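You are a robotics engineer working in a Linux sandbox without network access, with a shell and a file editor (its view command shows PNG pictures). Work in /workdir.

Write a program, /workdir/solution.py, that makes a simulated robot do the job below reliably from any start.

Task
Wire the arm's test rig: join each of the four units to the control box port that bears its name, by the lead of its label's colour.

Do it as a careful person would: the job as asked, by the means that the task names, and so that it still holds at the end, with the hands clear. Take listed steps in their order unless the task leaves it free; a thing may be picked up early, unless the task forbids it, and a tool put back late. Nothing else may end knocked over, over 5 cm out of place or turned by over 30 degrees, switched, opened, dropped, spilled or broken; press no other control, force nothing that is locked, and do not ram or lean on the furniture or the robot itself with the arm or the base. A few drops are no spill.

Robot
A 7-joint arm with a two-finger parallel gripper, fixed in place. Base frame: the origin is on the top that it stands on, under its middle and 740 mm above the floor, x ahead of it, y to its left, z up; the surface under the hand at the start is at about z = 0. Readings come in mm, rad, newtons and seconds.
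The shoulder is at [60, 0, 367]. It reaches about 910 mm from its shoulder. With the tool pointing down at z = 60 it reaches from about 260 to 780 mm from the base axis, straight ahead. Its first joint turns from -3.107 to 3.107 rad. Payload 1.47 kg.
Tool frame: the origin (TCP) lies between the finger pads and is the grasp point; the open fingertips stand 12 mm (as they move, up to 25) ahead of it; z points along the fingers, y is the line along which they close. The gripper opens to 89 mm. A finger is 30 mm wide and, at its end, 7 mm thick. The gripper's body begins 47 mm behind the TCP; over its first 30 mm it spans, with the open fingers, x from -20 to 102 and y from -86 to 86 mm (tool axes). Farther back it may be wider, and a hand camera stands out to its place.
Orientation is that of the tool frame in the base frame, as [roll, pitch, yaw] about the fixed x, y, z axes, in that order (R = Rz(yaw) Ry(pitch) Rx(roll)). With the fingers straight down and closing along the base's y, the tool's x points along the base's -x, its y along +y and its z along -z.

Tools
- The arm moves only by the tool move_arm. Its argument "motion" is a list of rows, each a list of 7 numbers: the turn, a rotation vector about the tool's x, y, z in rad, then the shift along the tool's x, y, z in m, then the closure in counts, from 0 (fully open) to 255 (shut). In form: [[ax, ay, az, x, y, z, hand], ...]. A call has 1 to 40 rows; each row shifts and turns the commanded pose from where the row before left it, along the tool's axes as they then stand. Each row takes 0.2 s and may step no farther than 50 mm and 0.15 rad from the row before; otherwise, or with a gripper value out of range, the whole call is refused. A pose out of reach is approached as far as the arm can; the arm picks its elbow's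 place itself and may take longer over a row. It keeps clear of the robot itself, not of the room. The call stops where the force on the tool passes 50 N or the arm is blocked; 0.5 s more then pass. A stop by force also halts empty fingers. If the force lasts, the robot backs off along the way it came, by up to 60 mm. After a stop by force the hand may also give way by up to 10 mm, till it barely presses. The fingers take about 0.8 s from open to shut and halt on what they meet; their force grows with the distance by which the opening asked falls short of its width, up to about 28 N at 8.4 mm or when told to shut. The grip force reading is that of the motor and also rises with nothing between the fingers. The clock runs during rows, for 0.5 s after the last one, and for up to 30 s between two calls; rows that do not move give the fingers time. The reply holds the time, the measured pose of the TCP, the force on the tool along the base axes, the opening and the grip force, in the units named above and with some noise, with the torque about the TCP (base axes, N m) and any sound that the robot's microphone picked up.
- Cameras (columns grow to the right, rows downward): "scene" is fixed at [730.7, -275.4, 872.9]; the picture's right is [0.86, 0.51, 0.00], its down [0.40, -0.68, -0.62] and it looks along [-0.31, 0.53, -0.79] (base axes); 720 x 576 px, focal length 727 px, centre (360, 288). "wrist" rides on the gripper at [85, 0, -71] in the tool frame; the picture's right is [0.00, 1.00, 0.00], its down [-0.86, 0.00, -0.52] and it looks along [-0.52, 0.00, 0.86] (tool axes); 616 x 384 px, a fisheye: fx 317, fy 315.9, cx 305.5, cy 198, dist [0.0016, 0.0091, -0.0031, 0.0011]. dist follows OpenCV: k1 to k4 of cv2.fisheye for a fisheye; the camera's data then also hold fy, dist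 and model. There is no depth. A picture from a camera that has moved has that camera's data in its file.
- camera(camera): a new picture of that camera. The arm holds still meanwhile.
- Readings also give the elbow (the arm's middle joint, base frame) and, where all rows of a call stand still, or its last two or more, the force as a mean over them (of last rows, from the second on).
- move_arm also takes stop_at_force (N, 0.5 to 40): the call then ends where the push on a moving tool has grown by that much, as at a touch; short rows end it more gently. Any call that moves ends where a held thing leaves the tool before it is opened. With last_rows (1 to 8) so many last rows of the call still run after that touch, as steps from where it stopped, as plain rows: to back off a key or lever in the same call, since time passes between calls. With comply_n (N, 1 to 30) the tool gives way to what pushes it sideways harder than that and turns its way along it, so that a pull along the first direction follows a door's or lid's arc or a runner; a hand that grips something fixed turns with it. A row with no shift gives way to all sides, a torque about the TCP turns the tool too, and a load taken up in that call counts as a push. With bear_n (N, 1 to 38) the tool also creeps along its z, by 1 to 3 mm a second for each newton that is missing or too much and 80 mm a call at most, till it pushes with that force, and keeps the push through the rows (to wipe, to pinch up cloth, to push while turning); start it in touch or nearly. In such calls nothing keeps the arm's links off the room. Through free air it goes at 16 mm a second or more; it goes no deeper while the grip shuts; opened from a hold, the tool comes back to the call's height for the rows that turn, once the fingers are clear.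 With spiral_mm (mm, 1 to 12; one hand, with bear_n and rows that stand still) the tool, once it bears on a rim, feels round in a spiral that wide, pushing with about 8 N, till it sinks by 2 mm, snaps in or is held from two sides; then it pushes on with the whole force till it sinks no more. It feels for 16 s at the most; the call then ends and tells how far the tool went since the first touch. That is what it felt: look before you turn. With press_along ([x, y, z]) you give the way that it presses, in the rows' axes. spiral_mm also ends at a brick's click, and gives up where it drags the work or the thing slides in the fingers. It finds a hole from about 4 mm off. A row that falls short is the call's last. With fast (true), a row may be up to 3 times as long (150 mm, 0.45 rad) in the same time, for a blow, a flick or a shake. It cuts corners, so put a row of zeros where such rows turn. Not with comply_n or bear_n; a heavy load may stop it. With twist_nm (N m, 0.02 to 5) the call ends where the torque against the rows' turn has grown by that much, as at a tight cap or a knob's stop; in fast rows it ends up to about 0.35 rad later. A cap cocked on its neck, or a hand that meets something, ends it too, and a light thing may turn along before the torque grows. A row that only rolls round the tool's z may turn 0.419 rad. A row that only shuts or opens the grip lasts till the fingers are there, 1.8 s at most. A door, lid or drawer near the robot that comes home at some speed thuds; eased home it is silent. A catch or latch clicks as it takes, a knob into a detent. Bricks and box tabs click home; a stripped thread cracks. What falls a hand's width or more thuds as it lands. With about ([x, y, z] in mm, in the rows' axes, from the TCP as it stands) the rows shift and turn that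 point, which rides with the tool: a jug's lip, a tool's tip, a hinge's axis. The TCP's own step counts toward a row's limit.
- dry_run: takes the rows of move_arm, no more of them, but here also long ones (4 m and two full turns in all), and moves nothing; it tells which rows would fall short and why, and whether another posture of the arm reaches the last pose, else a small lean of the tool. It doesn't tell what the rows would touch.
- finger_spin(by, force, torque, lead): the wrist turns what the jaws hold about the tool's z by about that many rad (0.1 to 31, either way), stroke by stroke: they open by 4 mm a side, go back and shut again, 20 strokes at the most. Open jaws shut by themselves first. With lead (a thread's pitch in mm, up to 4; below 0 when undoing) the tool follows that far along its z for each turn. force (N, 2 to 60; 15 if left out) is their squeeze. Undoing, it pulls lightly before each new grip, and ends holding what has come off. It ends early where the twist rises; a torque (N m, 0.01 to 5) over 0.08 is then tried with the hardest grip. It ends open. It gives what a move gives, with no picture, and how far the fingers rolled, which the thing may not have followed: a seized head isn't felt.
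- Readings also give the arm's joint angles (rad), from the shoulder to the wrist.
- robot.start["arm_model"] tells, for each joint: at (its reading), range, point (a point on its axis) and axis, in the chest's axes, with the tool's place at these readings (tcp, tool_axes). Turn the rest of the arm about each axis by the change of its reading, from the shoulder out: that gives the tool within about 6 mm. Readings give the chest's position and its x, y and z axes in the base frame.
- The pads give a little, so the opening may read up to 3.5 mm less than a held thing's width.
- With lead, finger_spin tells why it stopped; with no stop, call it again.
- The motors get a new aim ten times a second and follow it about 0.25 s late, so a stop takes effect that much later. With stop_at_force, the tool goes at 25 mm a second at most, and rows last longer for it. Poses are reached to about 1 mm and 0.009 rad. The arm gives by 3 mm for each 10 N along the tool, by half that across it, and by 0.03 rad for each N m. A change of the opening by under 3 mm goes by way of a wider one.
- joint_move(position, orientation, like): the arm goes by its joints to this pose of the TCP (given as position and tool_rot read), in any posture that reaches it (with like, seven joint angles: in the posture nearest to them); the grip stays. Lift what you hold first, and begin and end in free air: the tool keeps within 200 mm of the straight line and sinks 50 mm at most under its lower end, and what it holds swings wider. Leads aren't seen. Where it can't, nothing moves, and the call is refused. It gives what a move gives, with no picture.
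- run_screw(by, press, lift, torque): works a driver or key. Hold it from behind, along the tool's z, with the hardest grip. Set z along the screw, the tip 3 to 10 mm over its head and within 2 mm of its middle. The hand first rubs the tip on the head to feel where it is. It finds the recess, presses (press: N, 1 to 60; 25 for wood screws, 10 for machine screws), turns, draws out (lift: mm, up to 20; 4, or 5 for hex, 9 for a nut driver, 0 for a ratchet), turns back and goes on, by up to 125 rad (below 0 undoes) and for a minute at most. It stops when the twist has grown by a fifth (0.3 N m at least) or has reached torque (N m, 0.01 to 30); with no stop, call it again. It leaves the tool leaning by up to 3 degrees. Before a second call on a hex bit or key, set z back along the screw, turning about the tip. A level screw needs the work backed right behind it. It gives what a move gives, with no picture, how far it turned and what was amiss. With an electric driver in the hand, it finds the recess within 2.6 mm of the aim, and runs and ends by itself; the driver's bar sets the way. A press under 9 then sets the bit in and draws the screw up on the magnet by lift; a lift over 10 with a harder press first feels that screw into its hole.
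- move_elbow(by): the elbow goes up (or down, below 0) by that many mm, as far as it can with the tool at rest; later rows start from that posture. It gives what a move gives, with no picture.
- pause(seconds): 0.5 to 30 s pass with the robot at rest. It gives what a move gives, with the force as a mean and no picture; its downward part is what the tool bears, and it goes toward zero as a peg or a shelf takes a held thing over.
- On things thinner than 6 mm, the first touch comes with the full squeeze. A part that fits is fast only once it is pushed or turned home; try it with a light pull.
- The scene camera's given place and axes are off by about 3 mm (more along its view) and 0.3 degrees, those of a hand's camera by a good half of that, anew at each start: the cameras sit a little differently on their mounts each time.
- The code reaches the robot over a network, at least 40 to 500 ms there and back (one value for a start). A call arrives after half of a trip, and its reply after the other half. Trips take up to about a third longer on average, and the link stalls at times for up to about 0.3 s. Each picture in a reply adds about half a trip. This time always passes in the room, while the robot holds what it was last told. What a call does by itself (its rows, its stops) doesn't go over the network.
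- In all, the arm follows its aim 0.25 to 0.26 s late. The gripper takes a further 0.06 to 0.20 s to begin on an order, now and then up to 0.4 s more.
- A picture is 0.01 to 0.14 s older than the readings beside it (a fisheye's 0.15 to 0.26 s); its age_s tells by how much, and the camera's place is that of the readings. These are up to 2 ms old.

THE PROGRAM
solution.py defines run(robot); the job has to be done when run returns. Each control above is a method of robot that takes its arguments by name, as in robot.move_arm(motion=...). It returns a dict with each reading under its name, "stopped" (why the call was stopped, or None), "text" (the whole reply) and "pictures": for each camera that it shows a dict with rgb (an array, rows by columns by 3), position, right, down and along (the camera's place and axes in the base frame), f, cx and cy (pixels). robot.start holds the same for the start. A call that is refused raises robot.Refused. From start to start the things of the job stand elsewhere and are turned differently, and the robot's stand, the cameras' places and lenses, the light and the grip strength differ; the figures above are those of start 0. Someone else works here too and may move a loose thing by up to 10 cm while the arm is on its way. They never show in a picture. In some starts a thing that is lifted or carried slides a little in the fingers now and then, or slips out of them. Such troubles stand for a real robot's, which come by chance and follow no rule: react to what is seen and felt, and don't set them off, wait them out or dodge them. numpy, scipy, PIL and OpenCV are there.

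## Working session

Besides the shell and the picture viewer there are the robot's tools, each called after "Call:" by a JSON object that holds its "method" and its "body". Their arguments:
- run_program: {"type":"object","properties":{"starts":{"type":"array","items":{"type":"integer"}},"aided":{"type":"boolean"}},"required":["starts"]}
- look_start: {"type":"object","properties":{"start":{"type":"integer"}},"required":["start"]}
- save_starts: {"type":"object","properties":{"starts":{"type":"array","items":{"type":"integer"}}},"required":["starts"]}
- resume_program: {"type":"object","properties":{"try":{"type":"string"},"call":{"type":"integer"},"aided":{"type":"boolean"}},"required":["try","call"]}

Start 0 reads:
time: 0.0
position: [441.3, -135.5, 329.8]
tool_rot: [-3.141, 0.0, 3.141]
force: [0.8, 0.1, -0.4]
torque: [0.01, -0.02, 0.03]
grip_width: 88.9
gripper_force: 0.0
joint angles: [-1.012, -0.267, 0.621, 2.258, 0.173, 1.108, 2.656]
elbow: [65.5, 49.7, 661.6]
chest position: [0.1, 0.1, 366.9]
chest axes: [[1.0, -0.0002, 0.0], [0.0002, 1.0, 0.0], [0.0, 0.0, 1.0]]
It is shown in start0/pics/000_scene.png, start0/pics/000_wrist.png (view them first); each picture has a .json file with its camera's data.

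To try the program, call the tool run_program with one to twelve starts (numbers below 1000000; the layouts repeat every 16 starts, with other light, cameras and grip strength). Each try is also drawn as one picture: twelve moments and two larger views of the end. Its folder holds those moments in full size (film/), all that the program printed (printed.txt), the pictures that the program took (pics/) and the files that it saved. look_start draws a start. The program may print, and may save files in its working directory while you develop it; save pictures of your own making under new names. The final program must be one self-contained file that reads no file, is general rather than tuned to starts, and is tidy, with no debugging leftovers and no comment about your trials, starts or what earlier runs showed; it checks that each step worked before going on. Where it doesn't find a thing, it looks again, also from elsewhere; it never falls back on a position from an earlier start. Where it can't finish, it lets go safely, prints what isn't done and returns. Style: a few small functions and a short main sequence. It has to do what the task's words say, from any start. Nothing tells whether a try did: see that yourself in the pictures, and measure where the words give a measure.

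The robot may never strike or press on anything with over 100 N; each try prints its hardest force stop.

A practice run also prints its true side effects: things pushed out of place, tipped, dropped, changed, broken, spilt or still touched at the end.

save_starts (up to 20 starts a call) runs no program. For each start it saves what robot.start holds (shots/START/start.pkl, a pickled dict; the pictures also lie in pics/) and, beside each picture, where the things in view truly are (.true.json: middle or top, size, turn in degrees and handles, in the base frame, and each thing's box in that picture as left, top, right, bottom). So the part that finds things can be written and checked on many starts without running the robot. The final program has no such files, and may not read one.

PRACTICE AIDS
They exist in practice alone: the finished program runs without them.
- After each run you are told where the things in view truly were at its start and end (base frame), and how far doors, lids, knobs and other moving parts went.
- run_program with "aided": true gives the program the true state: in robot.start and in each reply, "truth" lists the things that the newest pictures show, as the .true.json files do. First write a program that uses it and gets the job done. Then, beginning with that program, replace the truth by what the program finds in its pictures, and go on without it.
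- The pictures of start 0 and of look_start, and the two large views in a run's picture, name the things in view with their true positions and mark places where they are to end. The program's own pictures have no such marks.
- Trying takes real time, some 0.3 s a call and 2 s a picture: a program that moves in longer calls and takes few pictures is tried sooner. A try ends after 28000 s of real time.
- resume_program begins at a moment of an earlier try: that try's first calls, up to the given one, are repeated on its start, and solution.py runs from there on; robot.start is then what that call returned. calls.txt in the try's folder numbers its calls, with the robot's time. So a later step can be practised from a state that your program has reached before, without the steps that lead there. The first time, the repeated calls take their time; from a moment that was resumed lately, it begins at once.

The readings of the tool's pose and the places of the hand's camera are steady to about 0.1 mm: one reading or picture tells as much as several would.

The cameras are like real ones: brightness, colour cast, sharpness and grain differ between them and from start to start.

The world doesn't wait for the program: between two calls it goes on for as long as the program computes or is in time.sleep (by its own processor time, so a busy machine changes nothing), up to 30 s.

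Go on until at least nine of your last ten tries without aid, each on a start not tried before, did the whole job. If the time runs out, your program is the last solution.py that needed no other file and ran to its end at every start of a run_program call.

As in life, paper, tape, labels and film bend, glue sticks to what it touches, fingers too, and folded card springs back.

```bash
cd /workdir; ls -laR . | head -50; cat start0/pics/*.json; nproc; free -g; python3 -c "import cv2, numpy, scipy; print(cv2.__version__, numpy.__version__, scipy.__version__)"; pip list 2>/dev/null
```

```text
.:
total 16
drwxr-xr-x  4 agent agent 4096 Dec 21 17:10 .
drwxr-xr-x 22 root  root  4096 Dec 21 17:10 ..
drwxr-xr-x  2 agent agent 4096 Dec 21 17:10 pics
drwxr-xr-x  3 agent agent 4096 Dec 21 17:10 start0

./pics:
total 8
drwxr-xr-x 2 agent agent 4096 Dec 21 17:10 .
drwxr-xr-x 4 agent agent 4096 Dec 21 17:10 ..

./start0:
total 12
drwxr-xr-x 3 agent agent 4096 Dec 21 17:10 .
drwxr-xr-x 4 agent agent 4096 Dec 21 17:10 ..
drwxr-xr-x 2 agent agent 4096 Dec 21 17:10 pics

./start0/pics:
total 796
drwxr-xr-x 2 agent agent   4096 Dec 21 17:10 .
drwxr-xr-x 3 agent agent   4096 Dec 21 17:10 ..
-rw-r--r-- 1 agent agent    194 Jan  1  1970 000_scene.json
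-rw-r--r-- 1 agent agent 510945 Jan  1  1970 000_scene.png
-rw-r--r-- 1 agent agent    270 Jan  1  1970 000_wrist.json
-rw-r--r-- 1 agent agent 284975 Jan  1  1970 000_wrist.png
{"position": [730.7, -275.4, 872.9], "right": [0.8624, 0.5063, 0.0], "down": [0.3984, -0.6785, -0.6172], "along": [-0.3125, 0.5322, -0.7868], "f": 727.3, "cx": 360.0, "cy": 288.0, "age_s": 0.09}{"position": [355.9, -136.4, 399.4], "right": [0.0011, 1.0, 0.0003], "down": [0.8557, -0.0011, 0.5174], "along": [0.5174, -0.0003, -0.8557], "f": 317.0, "cx": 305.5, "cy": 198.0, "fy": 315.9, "dist": [0.0016, 0.0091, -0.0031, 0.0011], "model": "fisheye", "age_s": 0.237}2
               total        used        free      shared  buff/cache   available
Mem:               3           0           3           0           0           3
Swap:              0           0           0
4.12.0 2.3.5 1.16.1
```

View /workdir/start0/pics/000_scene.png

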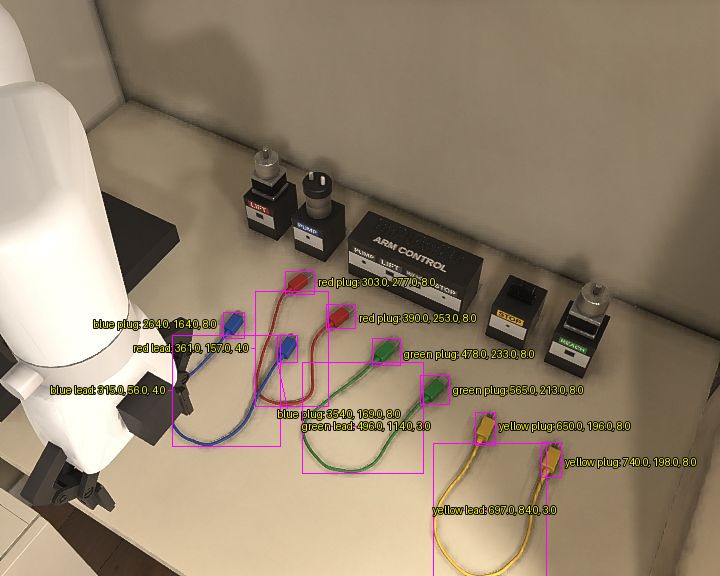

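View /workdir/start0/pics/000_wrist.png

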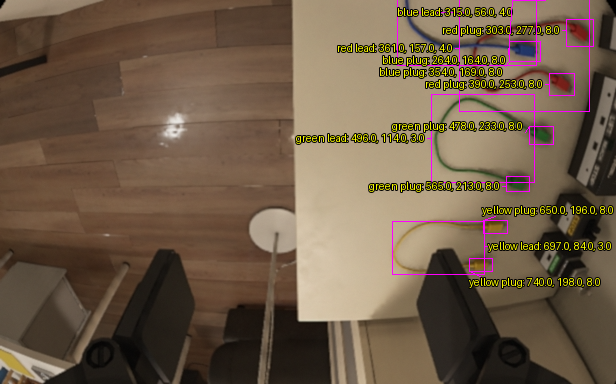

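Call:
{"method": "save_starts", "body": {"starts": [0,1,2,3,4,5,6,7,8,9,10,11,12,13,14,15]}}

```text
shots/0: start.pkl, pics/000_scene.true.json, pics/000_wrist.true.json
shots/1: start.pkl, pics/000_scene.true.json, pics/000_wrist.true.json
shots/2: start.pkl, pics/000_scene.true.json, pics/000_wrist.true.json
shots/3: start.pkl, pics/000_scene.true.json, pics/000_wrist.true.json
shots/4: start.pkl, pics/000_scene.true.json, pics/000_wrist.true.json
shots/5: start.pkl, pics/000_scene.true.json, pics/000_wrist.true.json
shots/6: start.pkl, pics/000_scene.true.json, pics/000_wrist.true.json
shots/7: start.pkl, pics/000_scene.true.json, pics/000_wrist.true.json
shots/8: start.pkl, pics/000_scene.true.json, pics/000_wrist.true.json
shots/9: start.pkl, pics/000_scene.true.json, pics/000_wrist.true.json
shots/10: start.pkl, pics/000_scene.true.json, pics/000_wrist.true.json
shots/11: start.pkl, pics/000_scene.true.json, pics/000_wrist.true.json
shots/12: start.pkl, pics/000_scene.true.json, pics/000_wrist.true.json
shots/13: start.pkl, pics/000_scene.true.json, pics/000_wrist.true.json
shots/14: start.pkl, pics/000_scene.true.json, pics/000_wrist.true.json
shots/15: start.pkl, pics/000_scene.true.json, pics/000_wrist.true.json
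```

```bash
cd /workdir; ls -R shots | head -30; cat shots/0/pics/*.true.json; python3 -c "
import pickle
d=pickle.load(open('shots/0/start.pkl','rb'))
for k,v in d.items():
    if k=='pictures':
        for c,p in v.items(): print(c,{a:(b if a!='rgb' else b.shape) for a,b in p.items()})
    else: print(k,v)
"
```

```text
shots:
0
1
10
11
12
13
14
15
2
3
4
5
6
7
8
9

shots/0:
pics
start.pkl

shots/0/pics:
000_scene.json
000_scene.png
000_scene.true.json
000_wrist.json
000_wrist.png
000_wrist.true.json

{"time_s": 0.0, "things": [{"name": "red lead", "centre": [361.0, 157.0, 4.0], "corners": [[419.0, 112.0, 4.0], [384.0, 230.0, 8.0], [297.0, 254.0, 8.0], [356.0, 92.0, 3.0]], "top_z": 8.0, "box": [255, 291, 328, 406]}, {"name": "red plug", "centre": [303.0, 277.0, 8.0], "size": [16.0, 15.0, 51.0], "yaw": -15.0, "tilt": 90, "foot_top_z": [0.0, 15.0], "box": [285, 271, 314, 294]}, {"name": "red plug", "centre": [390.0, 253.0, 8.0], "size": [16.0, 15.0, 51.0], "yaw": -15.0, "tilt": 90, "foot_top_z": [0.0, 15.0], "box": [326, 304, 355, 328]}, {"name": "blue lead", "centre": [315.0, 56.0, 4.0], "corners": [[351.0, -2.0, 2.0], [356.0, 147.0, 8.0], [265.0, 142.0, 8.0], [282.0, 0.0, 2.0]], "top_z": 8.0, "box": [172, 335, 280, 446]}, {"name": "blue plug", "centre": [264.0, 164.0, 8.0], "size": [16.0, 15.0, 48.0], "yaw": 2.0, "tilt": 90, "foot_top_z": [0.0, 15.0], "box": [223, 312, 244, 338]}, {"name": "blue plug", "centre": [354.0, 169.0, 8.0], "size": [16.0, 15.0, 48.0], "yaw": 4.0, "tilt": 89, "foot_top_z": [0.0, 16.0], "box": [277, 335, 297, 362]}, {"name": "yellow lead", "centre": [697.0, 84.0, 3.0], "corners": [[734.0, 30.0, 2.0], [740.0, 174.0, 8.0], [650.0, 172.0, 8.0], [657.0, 36.0, 2.0]], "top_z": 8.0, "box": [433, 443, 546, 576]}, {"name": "yellow plug", "centre": [740.0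, 198.0, 8.0], "size": [16.0, 15.0, 52.0], "yaw": 1.0, "tilt": 90, "foot_top_z": [0.0, 15.0], "box": [541, 442, 561, 477]}, {"name": "yellow plug", "centre": [650.0, 196.0, 8.0], "size": [16.0, 15.0, 52.0], "yaw": 1.0, "tilt": 90, "foot_top_z": [0.0, 15.0], "box": [475, 412, 495, 445]}, {"name": "green lead", "centre": [496.0, 114.0, 3.0], "corners": [[560.0, 190.0, 8.0], [472.0, 210.0, 8.0], [441.0, 76.0, 2.0], [527.0, 57.0, 2.0]], "top_z": 8.0, "box": [302, 362, 423, 473]}, {"name": "green plug", "centre": [565.0, 213.0, 8.0], "size": [16.0, 15.0, 51.0], "yaw": -13.0, "tilt": 90, "foot_top_z": [0.0, 15.0], "box": [420, 375, 449, 404]}, {"name": "green plug", "centre": [478.0, 233.0, 8.0], "size": [16.0, 15.0, 51.0], "yaw": -13.0, "tilt": 90, "foot_top_z": [0.0, 15.0], "box": [372, 338, 400, 365]}]}{"time_s": 0.0, "things": [{"name": "red lead", "centre": [361.0, 157.0, 4.0], "corners": [[419.0, 112.0, 4.0], [384.0, 230.0, 8.0], [297.0, 254.0, 8.0], [356.0, 92.0, 3.0]], "top_z": 8.0, "box": [459, -9, 589, 111]}, {"name": "red plug", "centre": [303.0, 277.0, 8.0], "size": [16.0, 15.0, 51.0], "yaw": -15.0, "tilt": 90, "foot_top_z": [0.0, 15.0], "box": [566, 19, 593, 46]}, {"name": "red plug", "centre": [390.0, 253.0, 8.0], "size": [16.0, 15.0, 51.0], "yaw": -15.0, "tilt": 90, "foot_top_z": [0.0, 15.0], "box": [549, 73, 574, 95]}, {"name": "blue lead", "centre": [315.0, 56.0, 4.0], "corners": [[351.0, -2.0, 2.0], [356.0, 147.0, 8.0], [265.0, 142.0, 8.0], [282.0, 0.0, 2.0]], "top_z": 8.0, "box": [397, -46, 536, 65]}, {"name": "blue plug", "centre": [264.0, 164.0, 8.0], "size": [16.0, 15.0, 48.0], "yaw": 2.0, "tilt": 90, "foot_top_z": [0.0, 15.0], "box": [512, -25, 545, 0]}, {"name": "blue plug", "centre": [354.0, 169.0, 8.0], "size": [16.0, 15.0, 48.0], "yaw": 4.0, "tilt":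 89, "foot_top_z": [0.0, 16.0], "box": [509, 41, 540, 61]}, {"name": "yellow lead", "centre": [697.0, 84.0, 3.0], "corners": [[734.0, 30.0, 2.0], [740.0, 174.0, 8.0], [650.0, 172.0, 8.0], [657.0, 36.0, 2.0]], "top_z": 8.0, "box": [392, 221, 484, 274]}, {"name": "yellow plug", "centre": [740.0, 198.0, 8.0], "size": [16.0, 15.0, 52.0], "yaw": 1.0, "tilt": 90, "foot_top_z": [0.0, 15.0], "box": [469, 258, 492, 271]}, {"name": "yellow plug", "centre": [650.0, 196.0, 8.0], "size": [16.0, 15.0, 52.0], "yaw": 1.0, "tilt": 90, "foot_top_z": [0.0, 15.0], "box": [483, 220, 507, 233]}, {"name": "green lead", "centre": [496.0, 114.0, 3.0], "corners": [[560.0, 190.0, 8.0], [472.0, 210.0, 8.0], [441.0, 76.0, 2.0], [527.0, 57.0, 2.0]], "top_z": 8.0, "box": [431, 94, 534, 182]}, {"name": "green plug", "centre": [565.0, 213.0, 8.0], "size": [16.0, 15.0, 51.0], "yaw": -13.0, "tilt": 90, "foot_top_z": [0.0, 15.0], "box": [506, 176, 529, 191]}, {"name": "green plug", "centre": [478.0, 233.0, 8.0], "size": [16.0, 15.0, 51.0], "yaw": -13.0, "tilt": 90, "foot_top_z": [0.0, 15.0], "box": [529, 126, 553, 144]}]}stopped None
text time: 0.0
position: [441.3, -135.5, 329.8]
tool_rot: [-3.141, 0.0, 3.141]
force: [0.8, 0.1, -0.4]
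torque: [0.01, -0.02, 0.03]
grip_width: 88.9
gripper_force: 0.0
joint angles: [-1.012, -0.267, 0.621, 2.258, 0.173, 1.108, 2.656]
elbow: [65.5, 49.7, 661.6]
chest position: [0.1, 0.1, 366.9]
chest axes: [[1.0, -0.0002, 0.0], [0.0002, 1.0, 0.0], [0.0, 0.0, 1.0]]
time 0.0
position [441.3, -135.5, 329.8]
tool_rot [-3.141, 0.0, 3.141]
force [0.8, 0.1, -0.4]
torque [0.01, -0.02, 0.03]
grip_width 88.9
gripper_force 0.0
joint angles [-1.012, -0.267, 0.621, 2.258, 0.173, 1.108, 2.656]
elbow [65.5, 49.7, 661.6]
chest position [0.1, 0.1, 366.9]
chest axes [[1.0, -0.0002, 0.0], [0.0002, 1.0, 0.0], [0.0, 0.0, 1.0]]
scene {'position': array([ 730.7, -275.4,  872.9]), 'right': array([0.8624, 0.5063, 0.    ]), 'down': array([ 0.3984, -0.6785, -0.6172]), 'along': array([-0.3125,  0.5322, -0.7868]), 'f': 727.3, 'cx': 360.0, 'cy': 288.0, 'age_s': 0.09, 'rgb': (576, 720, 3)}
wrist {'position': array([ 355.9, -136.4,  399.4]), 'right': array([1.1e-03, 1.0e+00, 3.0e-04]), 'down': array([ 0.8557, -0.0011,  0.5174]), 'along': array([ 5.174e-01, -3.000e-04, -8.557e-01]), 'f': 317.0, 'cx': 305.5, 'cy': 198.0, 'fy': 315.9, 'dist': array([ 0.0016,  0.0091, -0.0031,  0.0011]), 'model': 'fisheye', 'age_s': 0.237, 'rgb': (384, 616, 3)}
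arm_model {'at': [-1.01194, -0.26738, 0.62186, 2.25846, 0.17279, 1.10811, 2.65691], 'range': [[-3.05433, 3.05433], [-2.02458, 2.05949], [-3.05433, 3.05433], [-0.05236, 3.15905], [-3.05433, 3.05433], [-1.65806, 3.10669], [-3.05433, 3.05433]], 'point': [[60.0, 0.0, 0.0], [60.0, 0.0, 0.0], [19.0, 65.6, 282.6], [66.7, 46.9, 293.9], [374.2, -100.0, 209.4], [374.2, -100.0, 209.4], [441.5, -135.4, 112.4]], 'axis': [[0.0, 0.0, 1.0], [0.8478, 0.5303, 0.0], [-0.1401, 0.224, 0.9645], [0.3913, 0.9073, -0.1539], [0.7917, -0.4171, -0.4463], [0.4661, 0.8847, 0.0], [0.0, 0.0, -1.0]], 'slides': [False, False, False, False, False, False, False], 'tcp': [441.5, -135.4, -37.4], 'tool_axes': [[-1.0, 0.0001, 0.0], [0.0001, 1.0, 0.0], [0.0, 0.0, -1.0]]}
```

```bash
cd /workdir; mkdir -p v; python3 -c "
import pickle,cv2,numpy as np
ims=[pickle.load(open(f'shots/{i}/start.pkl','rb'))['pictures']['scene']['rgb'][:,:,::-1] for i in range(16)]
for k in range(4):
    a=ims[4*k:4*k+4]
    cv2.imwrite(f'v/m{k}.png',np.vstack([np.hstack(a[:2]),np.hstack(a[2:])]))
cv2.imwrite('v/z.png',cv2.resize(ims[0][130:420,220:640],None,fx=3.5,fy=3.5,interpolation=cv2.INTER_CUBIC))
for i in range(16):
    d=pickle.load(open(f'shots/{i}/start.pkl','rb'));p=d['pictures']['scene'];w=d['pictures']['wrist']
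    print(i,d['position'],d['tool_rot'],p['position'],p['along'],p['f'],w['f'],w['cx'],w['cy'],w['position']-d['position'])
"
```

```text
0 [441.3, -135.5, 329.8] [-3.141, 0.0, 3.141] [ 730.7 -275.4  872.9] [-0.3125  0.5322 -0.7868] 727.3 317.0 305.5 198.0 [-85.4  -0.9  69.6]
1 [440.8, -142.4, 360.5] [-3.141, 0.0, -3.142] [ 899.9 -426.   613.4] [-0.5261  0.6851 -0.5039] 773.1 317.0 305.5 198.0 [-84.    1.2  69.7]
2 [367.7, 134.6, 294.5] [-3.142, 0.0, -3.142] [1036.9 -531.8  916.3] [-0.501   0.5897 -0.6335] 791.3 317.0 305.5 198.0 [-86.    0.7  69.8]
3 [450.5, 250.5, 331.6] [-3.141, 0.0, -3.141] [ 751.1 -490.2  537.5] [-0.3992  0.7914 -0.4629] 753.6 317.0 305.5 198.0 [-84.9  -0.9  69.7]
4 [506.0, 7.1, 335.8] [-3.142, 0.0, 3.14] [1058.2 -325.1  465.4] [-0.7027  0.6055 -0.3737] 736.0 317.0 305.5 198.0 [-85.6   1.6  69.6]
5 [439.2, -146.1, 336.1] [-3.142, 0.0, 3.141] [ 909.1 -474.3  515. ] [-0.5382  0.7429 -0.398 ] 791.3 317.0 305.5 198.0 [-83.9   0.6  69.9]
6 [322.2, -222.5, 347.3] [3.142, 0.002, -3.142] [-405.8 -239.5  879.4] [ 0.6448 -0.1083 -0.7566] 609.9 317.0 305.5 198.0 [-85.7   1.   69.9]
7 [328.0, 144.0, 357.9] [-3.14, 0.0, -3.141] [ 926.  -391.5  400.7] [-0.6073  0.73   -0.3135] 721.4 317.0 305.5 198.0 [-84.3   0.3  70.1]
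8 [481.0, 226.0, 274.6] [3.142, 0.0, 3.141] [1013.8 -333.9  366.4] [-0.6954  0.6611 -0.2816] 709.7 317.0 305.5 198.0 [-85.8   1.2  69.4]
9 [30.9, -425.6, 307.7] [3.142, 0.0, 3.142] [-430.7 -892.1  362. ] [ 0.7796  0.5734 -0.2517] 721.2 317.0 305.5 198.0 [-84.3  -1.3  69.9]
10 [464.4, 263.9, 317.8] [3.142, 0.002, 3.14] [ 757.1 -342.4  723.8] [-0.4073  0.6212 -0.6695] 761.8 317.0 305.5 198.0 [-84.1   0.1  70. ]
11 [456.4, -77.2, 380.1] [3.141, 0.0, -3.141] [ 984.4 -438.4  409.9] [-0.6586  0.6848 -0.312 ] 752.5 317.0 305.5 198.0 [-84.7   1.2  69.9]
12 [299.5, 339.8, 314.4] [-3.142, 0.0, -3.141] [ 983.3 -176.8  638.2] [-0.6475  0.453  -0.6128] 642.8 317.0 305.5 198.0 [-85.3   1.8  69.5]
13 [150.6, 371.9, 280.5] [-3.141, 0.0, -3.142] [ 979.3 -398.7  469.9] [-0.6097  0.6984 -0.3749] 742.4 317.0 305.5 198.0 [-86.3  -0.3  69.6]
14 [319.1, -394.5, 301.0] [-3.142, 0.0, -3.141] [ 232.7 -913.7  377.2] [ 0.2246  0.935  -0.2743] 764.0 317.0 305.5 198.0 [-86.7   0.   69.9]
15 [279.3, 339.7, 293.8] [3.142, 0.0, -3.142] [ 886.4 -456.2  402.9] [-0.5479  0.7811 -0.2995] 744.0 317.0 305.5 198.0 [-83.3  -0.7  69.6]
```

View /workdir/v/z.png

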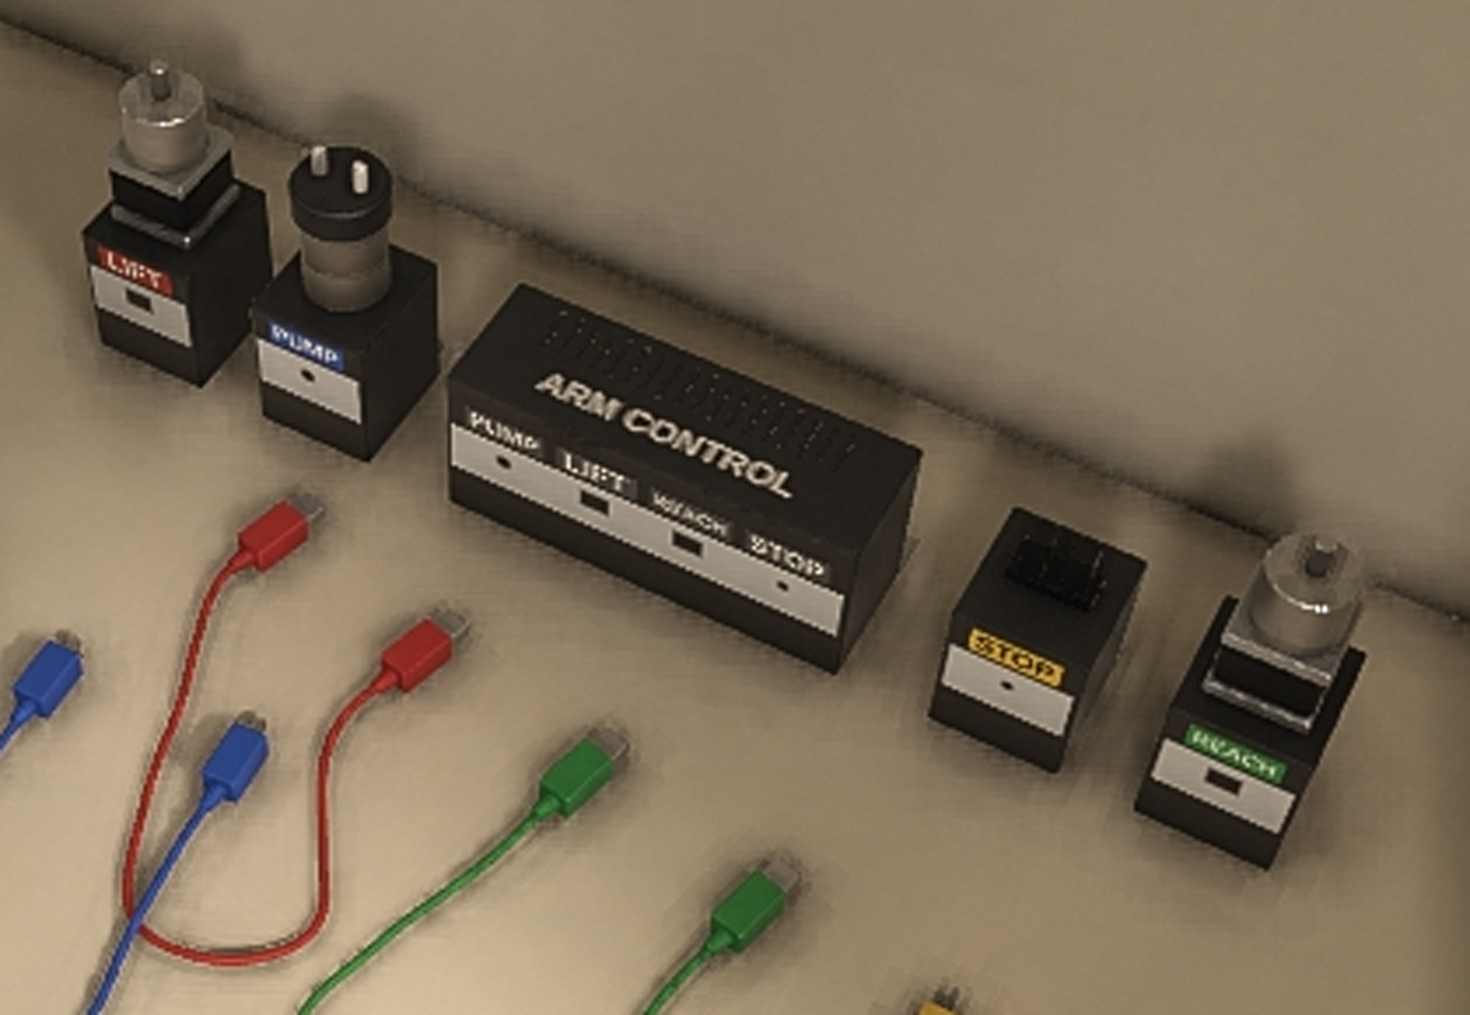

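View /workdir/v/m0.png

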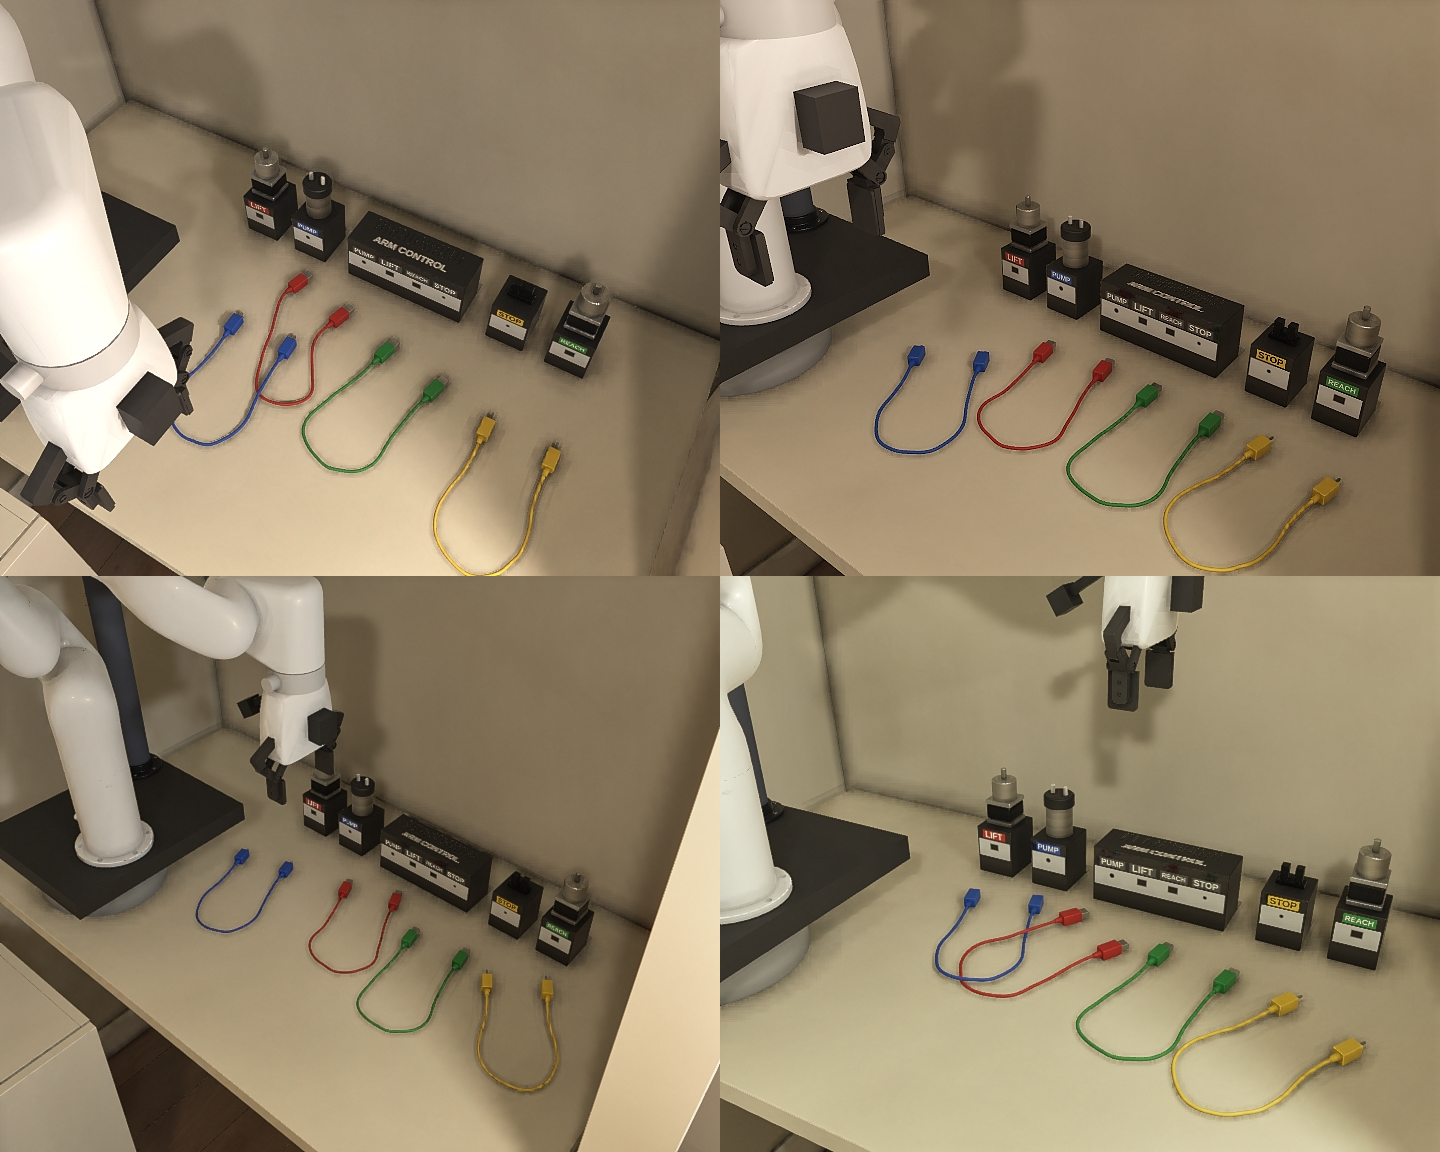

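View /workdir/v/m1.png

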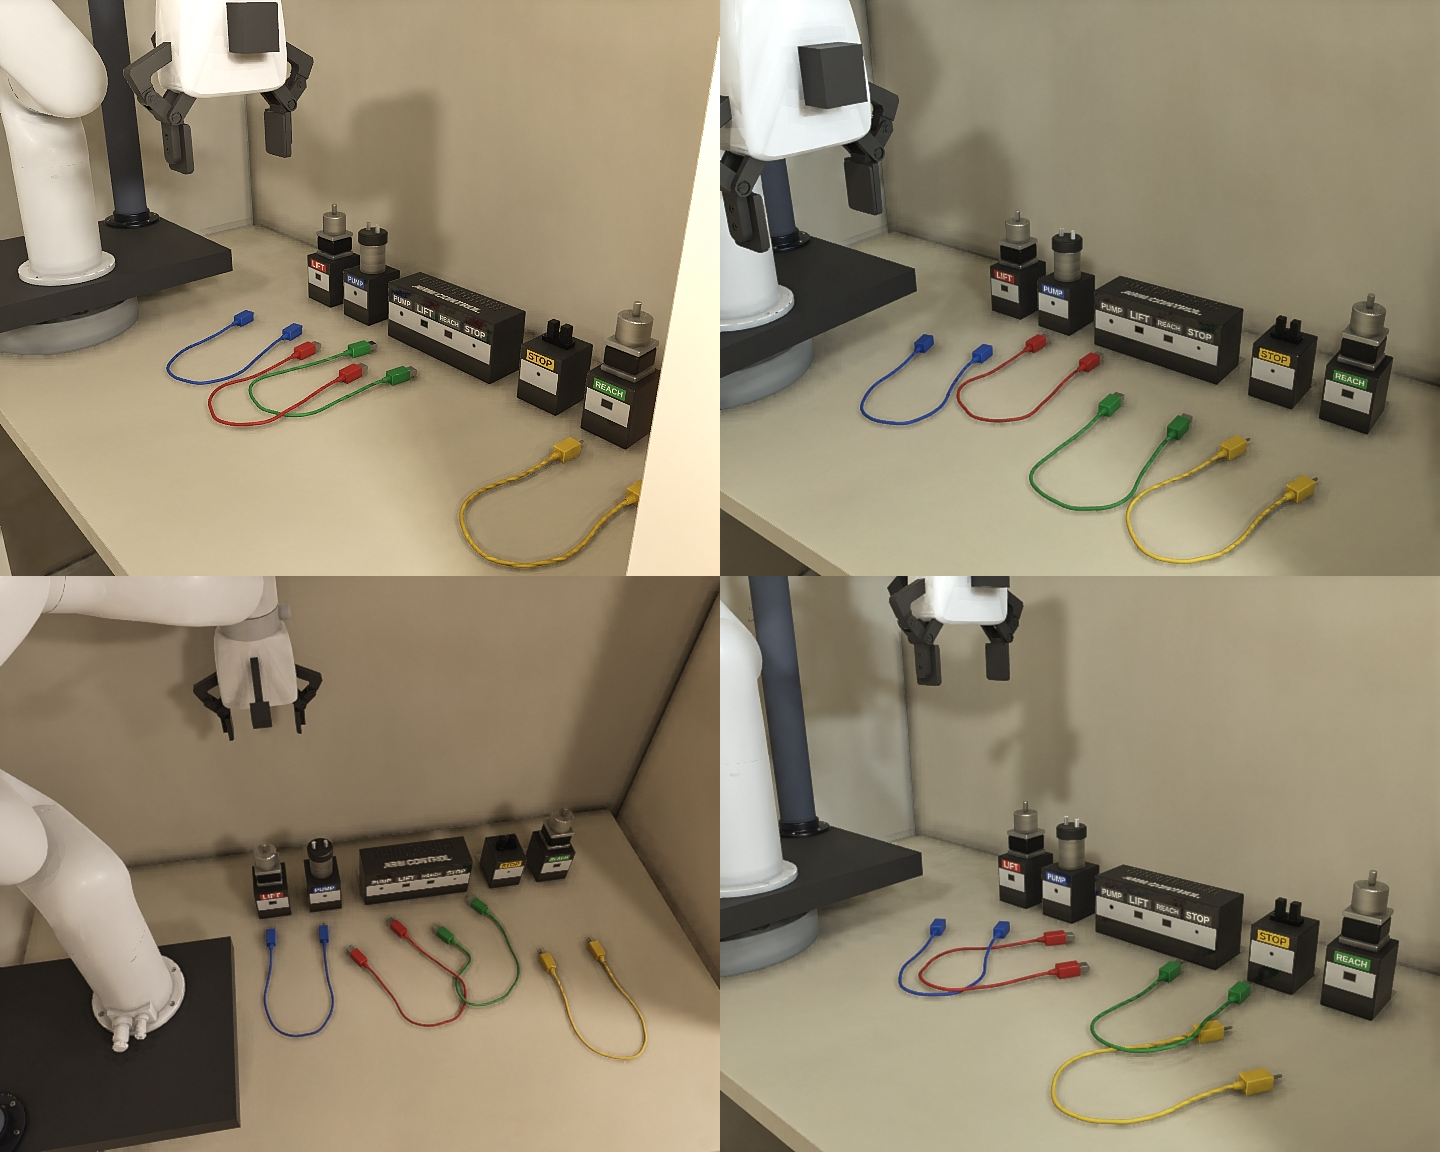

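View /workdir/v/m2.png

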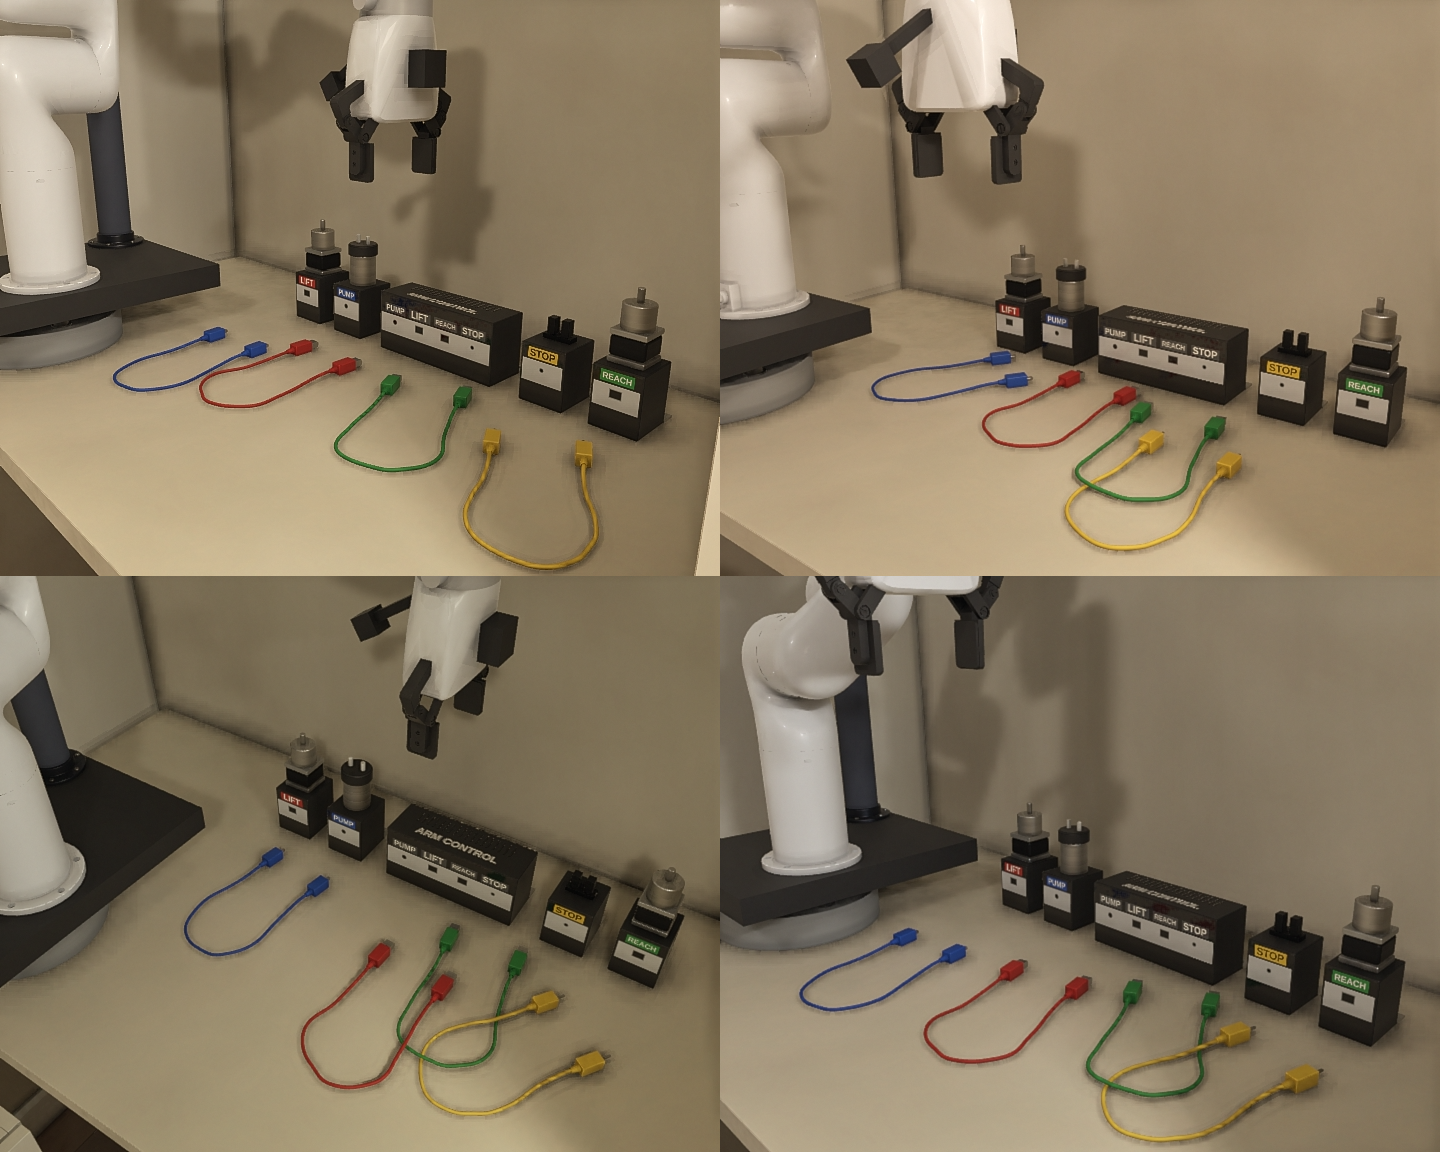

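View /workdir/v/m3.png

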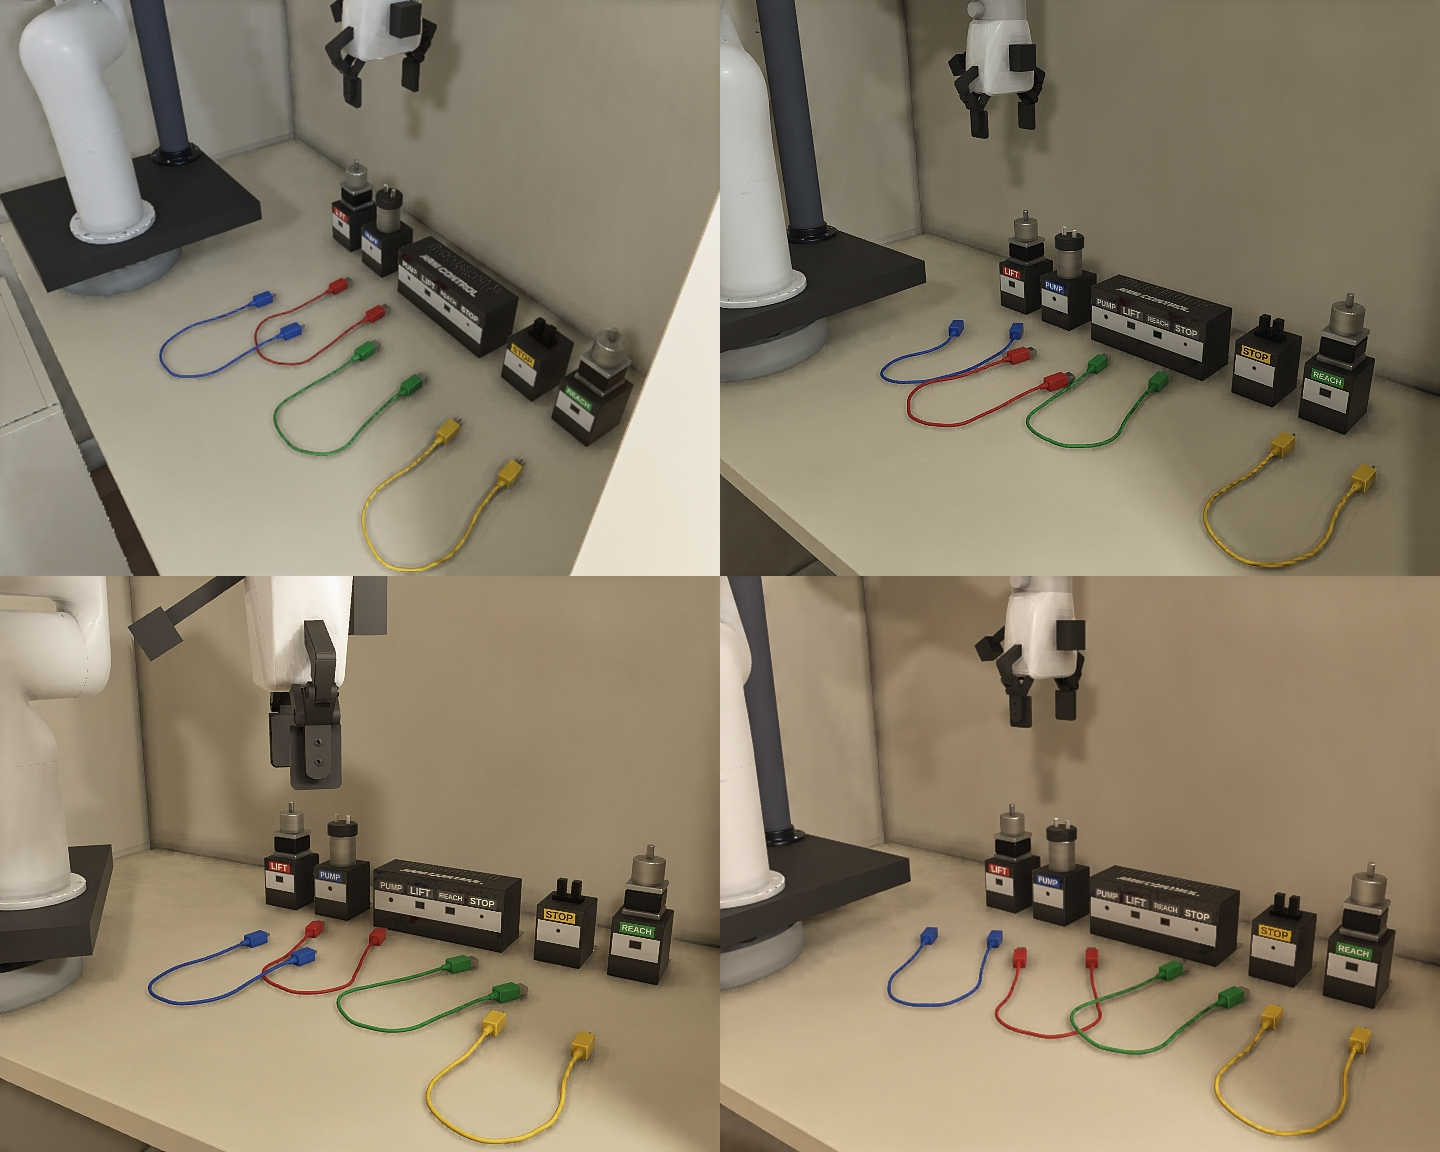

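```bash
cd /workdir; python3 -c "
import json,numpy as np
for i in range(16):
    t=json.load(open(f'shots/{i}/pics/000_scene.true.json'))['things']
    print(i,' | '.join(f\"{x['name'][0]} {x['centre'][0]:.0f},{x['centre'][1]:.0f},{x['centre'][2]:.0f} y{x['yaw']:.0f}\" for x in t if 'plug' in x['name']), set(x['name'] for x in t if 'plug' not in x['name'] and 'lead' not in x['name']))
"; cat > lib0.py <<'E'
import pickle,cv2,numpy as np
def load(i): return pickle.load(open(f'shots/{i}/start.pkl','rb'))
def proj(c,P):
    d=np.asarray(P,float)-c['position']
    x,y,z=d@c['right'],d@c['down'],d@c['along']
    if c.get('model')=='fisheye':
        r=np.hypot(x,y)+1e-9; th=np.arctan2(r,z); k=c['dist']
        td=th*(1+k[0]*th**2+k[1]*th**4+k[2]*th**6+k[3]*th**8)
        return np.stack([c['cx']+c['f']*td*x/r,c['cy']+c['fy']*td*y/r],-1)
    return np.stack([c['cx']+c['f']*x/z,c['cy']+c['f']*y/z],-1)
def plane(c,o,u,v,ur,vr,s):
    U,V=np.meshgrid(np.arange(ur[0],ur[1],1/s),np.arange(vr[0],vr[1],1/s))
    p=proj(c,np.asarray(o,float)+U[...,None]*np.asarray(u,float)+V[...,None]*np.asarray(v,float)).astype(np.float32)
    return cv2.remap(c['rgb'],p[...,0],p[...,1],cv2.INTER_CUBIC)
E
python3 -c "
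from lib0 import *
ims=[]
for i in range(16):
    c=load(i)['pictures']['scene']
    im=plane(c,[0,0,0],[1,0,0],[0,-1,0],(-800,900),(-850,850),0.25)[:,:,::-1].copy()
    cv2.circle(im,(200,212),4,(0,0,255),-1);cv2.circle(im,(200,212),195,(0,0,255),1);cv2.circle(im,(200,212),65,(0,0,255),1)
    cv2.putText(im,str(i),(10,30),0,1,(255,255,255),2)
    ims.append(im)
cv2.imwrite('v/top.png',np.vstack([np.hstack(ims[4*k:4*k+4]) for k in range(4)]))
"
```

```text
0 r 303,277,8 y-15 | r 390,253,8 y-15 | b 264,164,8 y2 | b 354,169,8 y4 | y 740,198,8 y1 | y 650,196,8 y1 | g 565,213,8 y-13 | g 478,233,8 y-13 set()
1 r 334,236,8 y10 | r 422,251,8 y10 | b 204,123,8 y29 | b 283,167,8 y29 | y 741,225,8 y-12 | y 653,243,8 y-12 | g 588,243,8 y0 | g 498,243,8 y0 set()
2 r 354,242,8 y21 | r 438,274,8 y21 | b 153,187,8 y17 | b 239,213,8 y17 | y 735,269,8 y33 | y 659,221,8 y33 | g 601,234,8 y9 | g 512,220,8 y9 set()
3 r 356,269,8 y-32 | r 434,222,8 y-31 | b 210,250,8 y17 | b 298,275,8 y18 | y 729,167,8 y-32 | y 653,215,8 y-32 | g 581,225,8 y-12 | g 492,240,8 y-10 set()
4 r 327,210,8 y7 | r 417,215,8 y5 | b 181,203,8 y17 | b 267,230,8 y17 | y 787,274,8 y-4 | y 697,280,8 y-4 | g 461,257,8 y-7 | g 372,268,8 y-8 set()
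5 r 297,281,8 y0 | r 387,281,8 y0 | b 172,190,8 y18 | b 257,215,8 y10 | y 711,190,8 y-16 | y 625,216,8 y-16 | g 556,215,8 y3 | g 467,209,8 y4 set()
6 r 127,-325,8 y-59 | r 173,-403,8 y-59 | b 189,-185,8 y-95 | b 182,-275,8 y-95 | y 76,-722,8 y-84 | y 68,-632,8 y-84 | g 197,-553,8 y-56 | g 147,-479,8 y-56 set()
7 r 338,273,8 y-35 | r 412,213,8 y-30 | b 187,197,8 y35 | b 262,247,8 y28 | y 692,150,8 y-32 | y 616,197,8 y-32 | g 599,293,8 y3 | g 510,287,8 y3 set()
8 r 294,243,8 y-1 | r 384,241,8 y-1 | b 167,182,8 y5 | b 257,191,8 y5 | y 712,263,8 y30 | y 635,218,8 y30 | g 548,279,8 y24 | g 466,242,8 y24 set()
9 r 282,-348,8 y-93 | r 278,-438,8 y-93 | b 287,-219,8 y-124 | b 236,-293,8 y-124 | y 192,-619,8 y-89 | y 190,-529,8 y-89 | g 260,-569,8 y-82 | g 247,-480,8 y-82 set()
10 r 433,197,8 y-3 | r 523,195,8 y-1 | b 206,269,8 y-8 | b 296,255,8 y-8 | y 709,190,8 y-35 | y 635,242,8 y-35 | g 581,280,8 y7 | g 492,268,8 y7 set()
11 r 355,92,8 y14 | r 442,114,8 y14 | b 178,58,8 y9 | b 267,72,8 y9 | y 716,131,8 y-15 | y 629,154,8 y-16 | g 574,188,8 y25 | g 495,150,8 y26 set()
12 r 298,262,8 y5 | r 387,270,8 y5 | b 258,146,8 y-1 | b 348,144,8 y-1 | y 709,229,8 y12 | y 621,211,8 y12 | g 534,223,8 y8 | g 445,210,8 y8 set()
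13 r 323,223,8 y-13 | r 411,203,8 y-13 | b 191,223,8 y35 | b 265,274,8 y35 | y 784,262,8 y-1 | y 694,264,8 y-1 | g 509,289,8 y9 | g 420,275,8 y9 set()
14 r 404,49,8 y-32 | r 480,1,8 y-32 | b 323,31,8 y-56 | b 372,-44,8 y-57 | y 597,-324,8 y-44 | y 533,-261,8 y-44 | g 575,-199,8 y-75 | g 552,-112,8 y-75 set()
15 r 336,208,8 y34 | r 411,259,8 y34 | b 192,193,8 y28 | b 271,235,8 y28 | y 741,250,8 y3 | y 651,246,8 y3 | g 598,261,8 y-15 | g 510,284,8 y-14 set()
```

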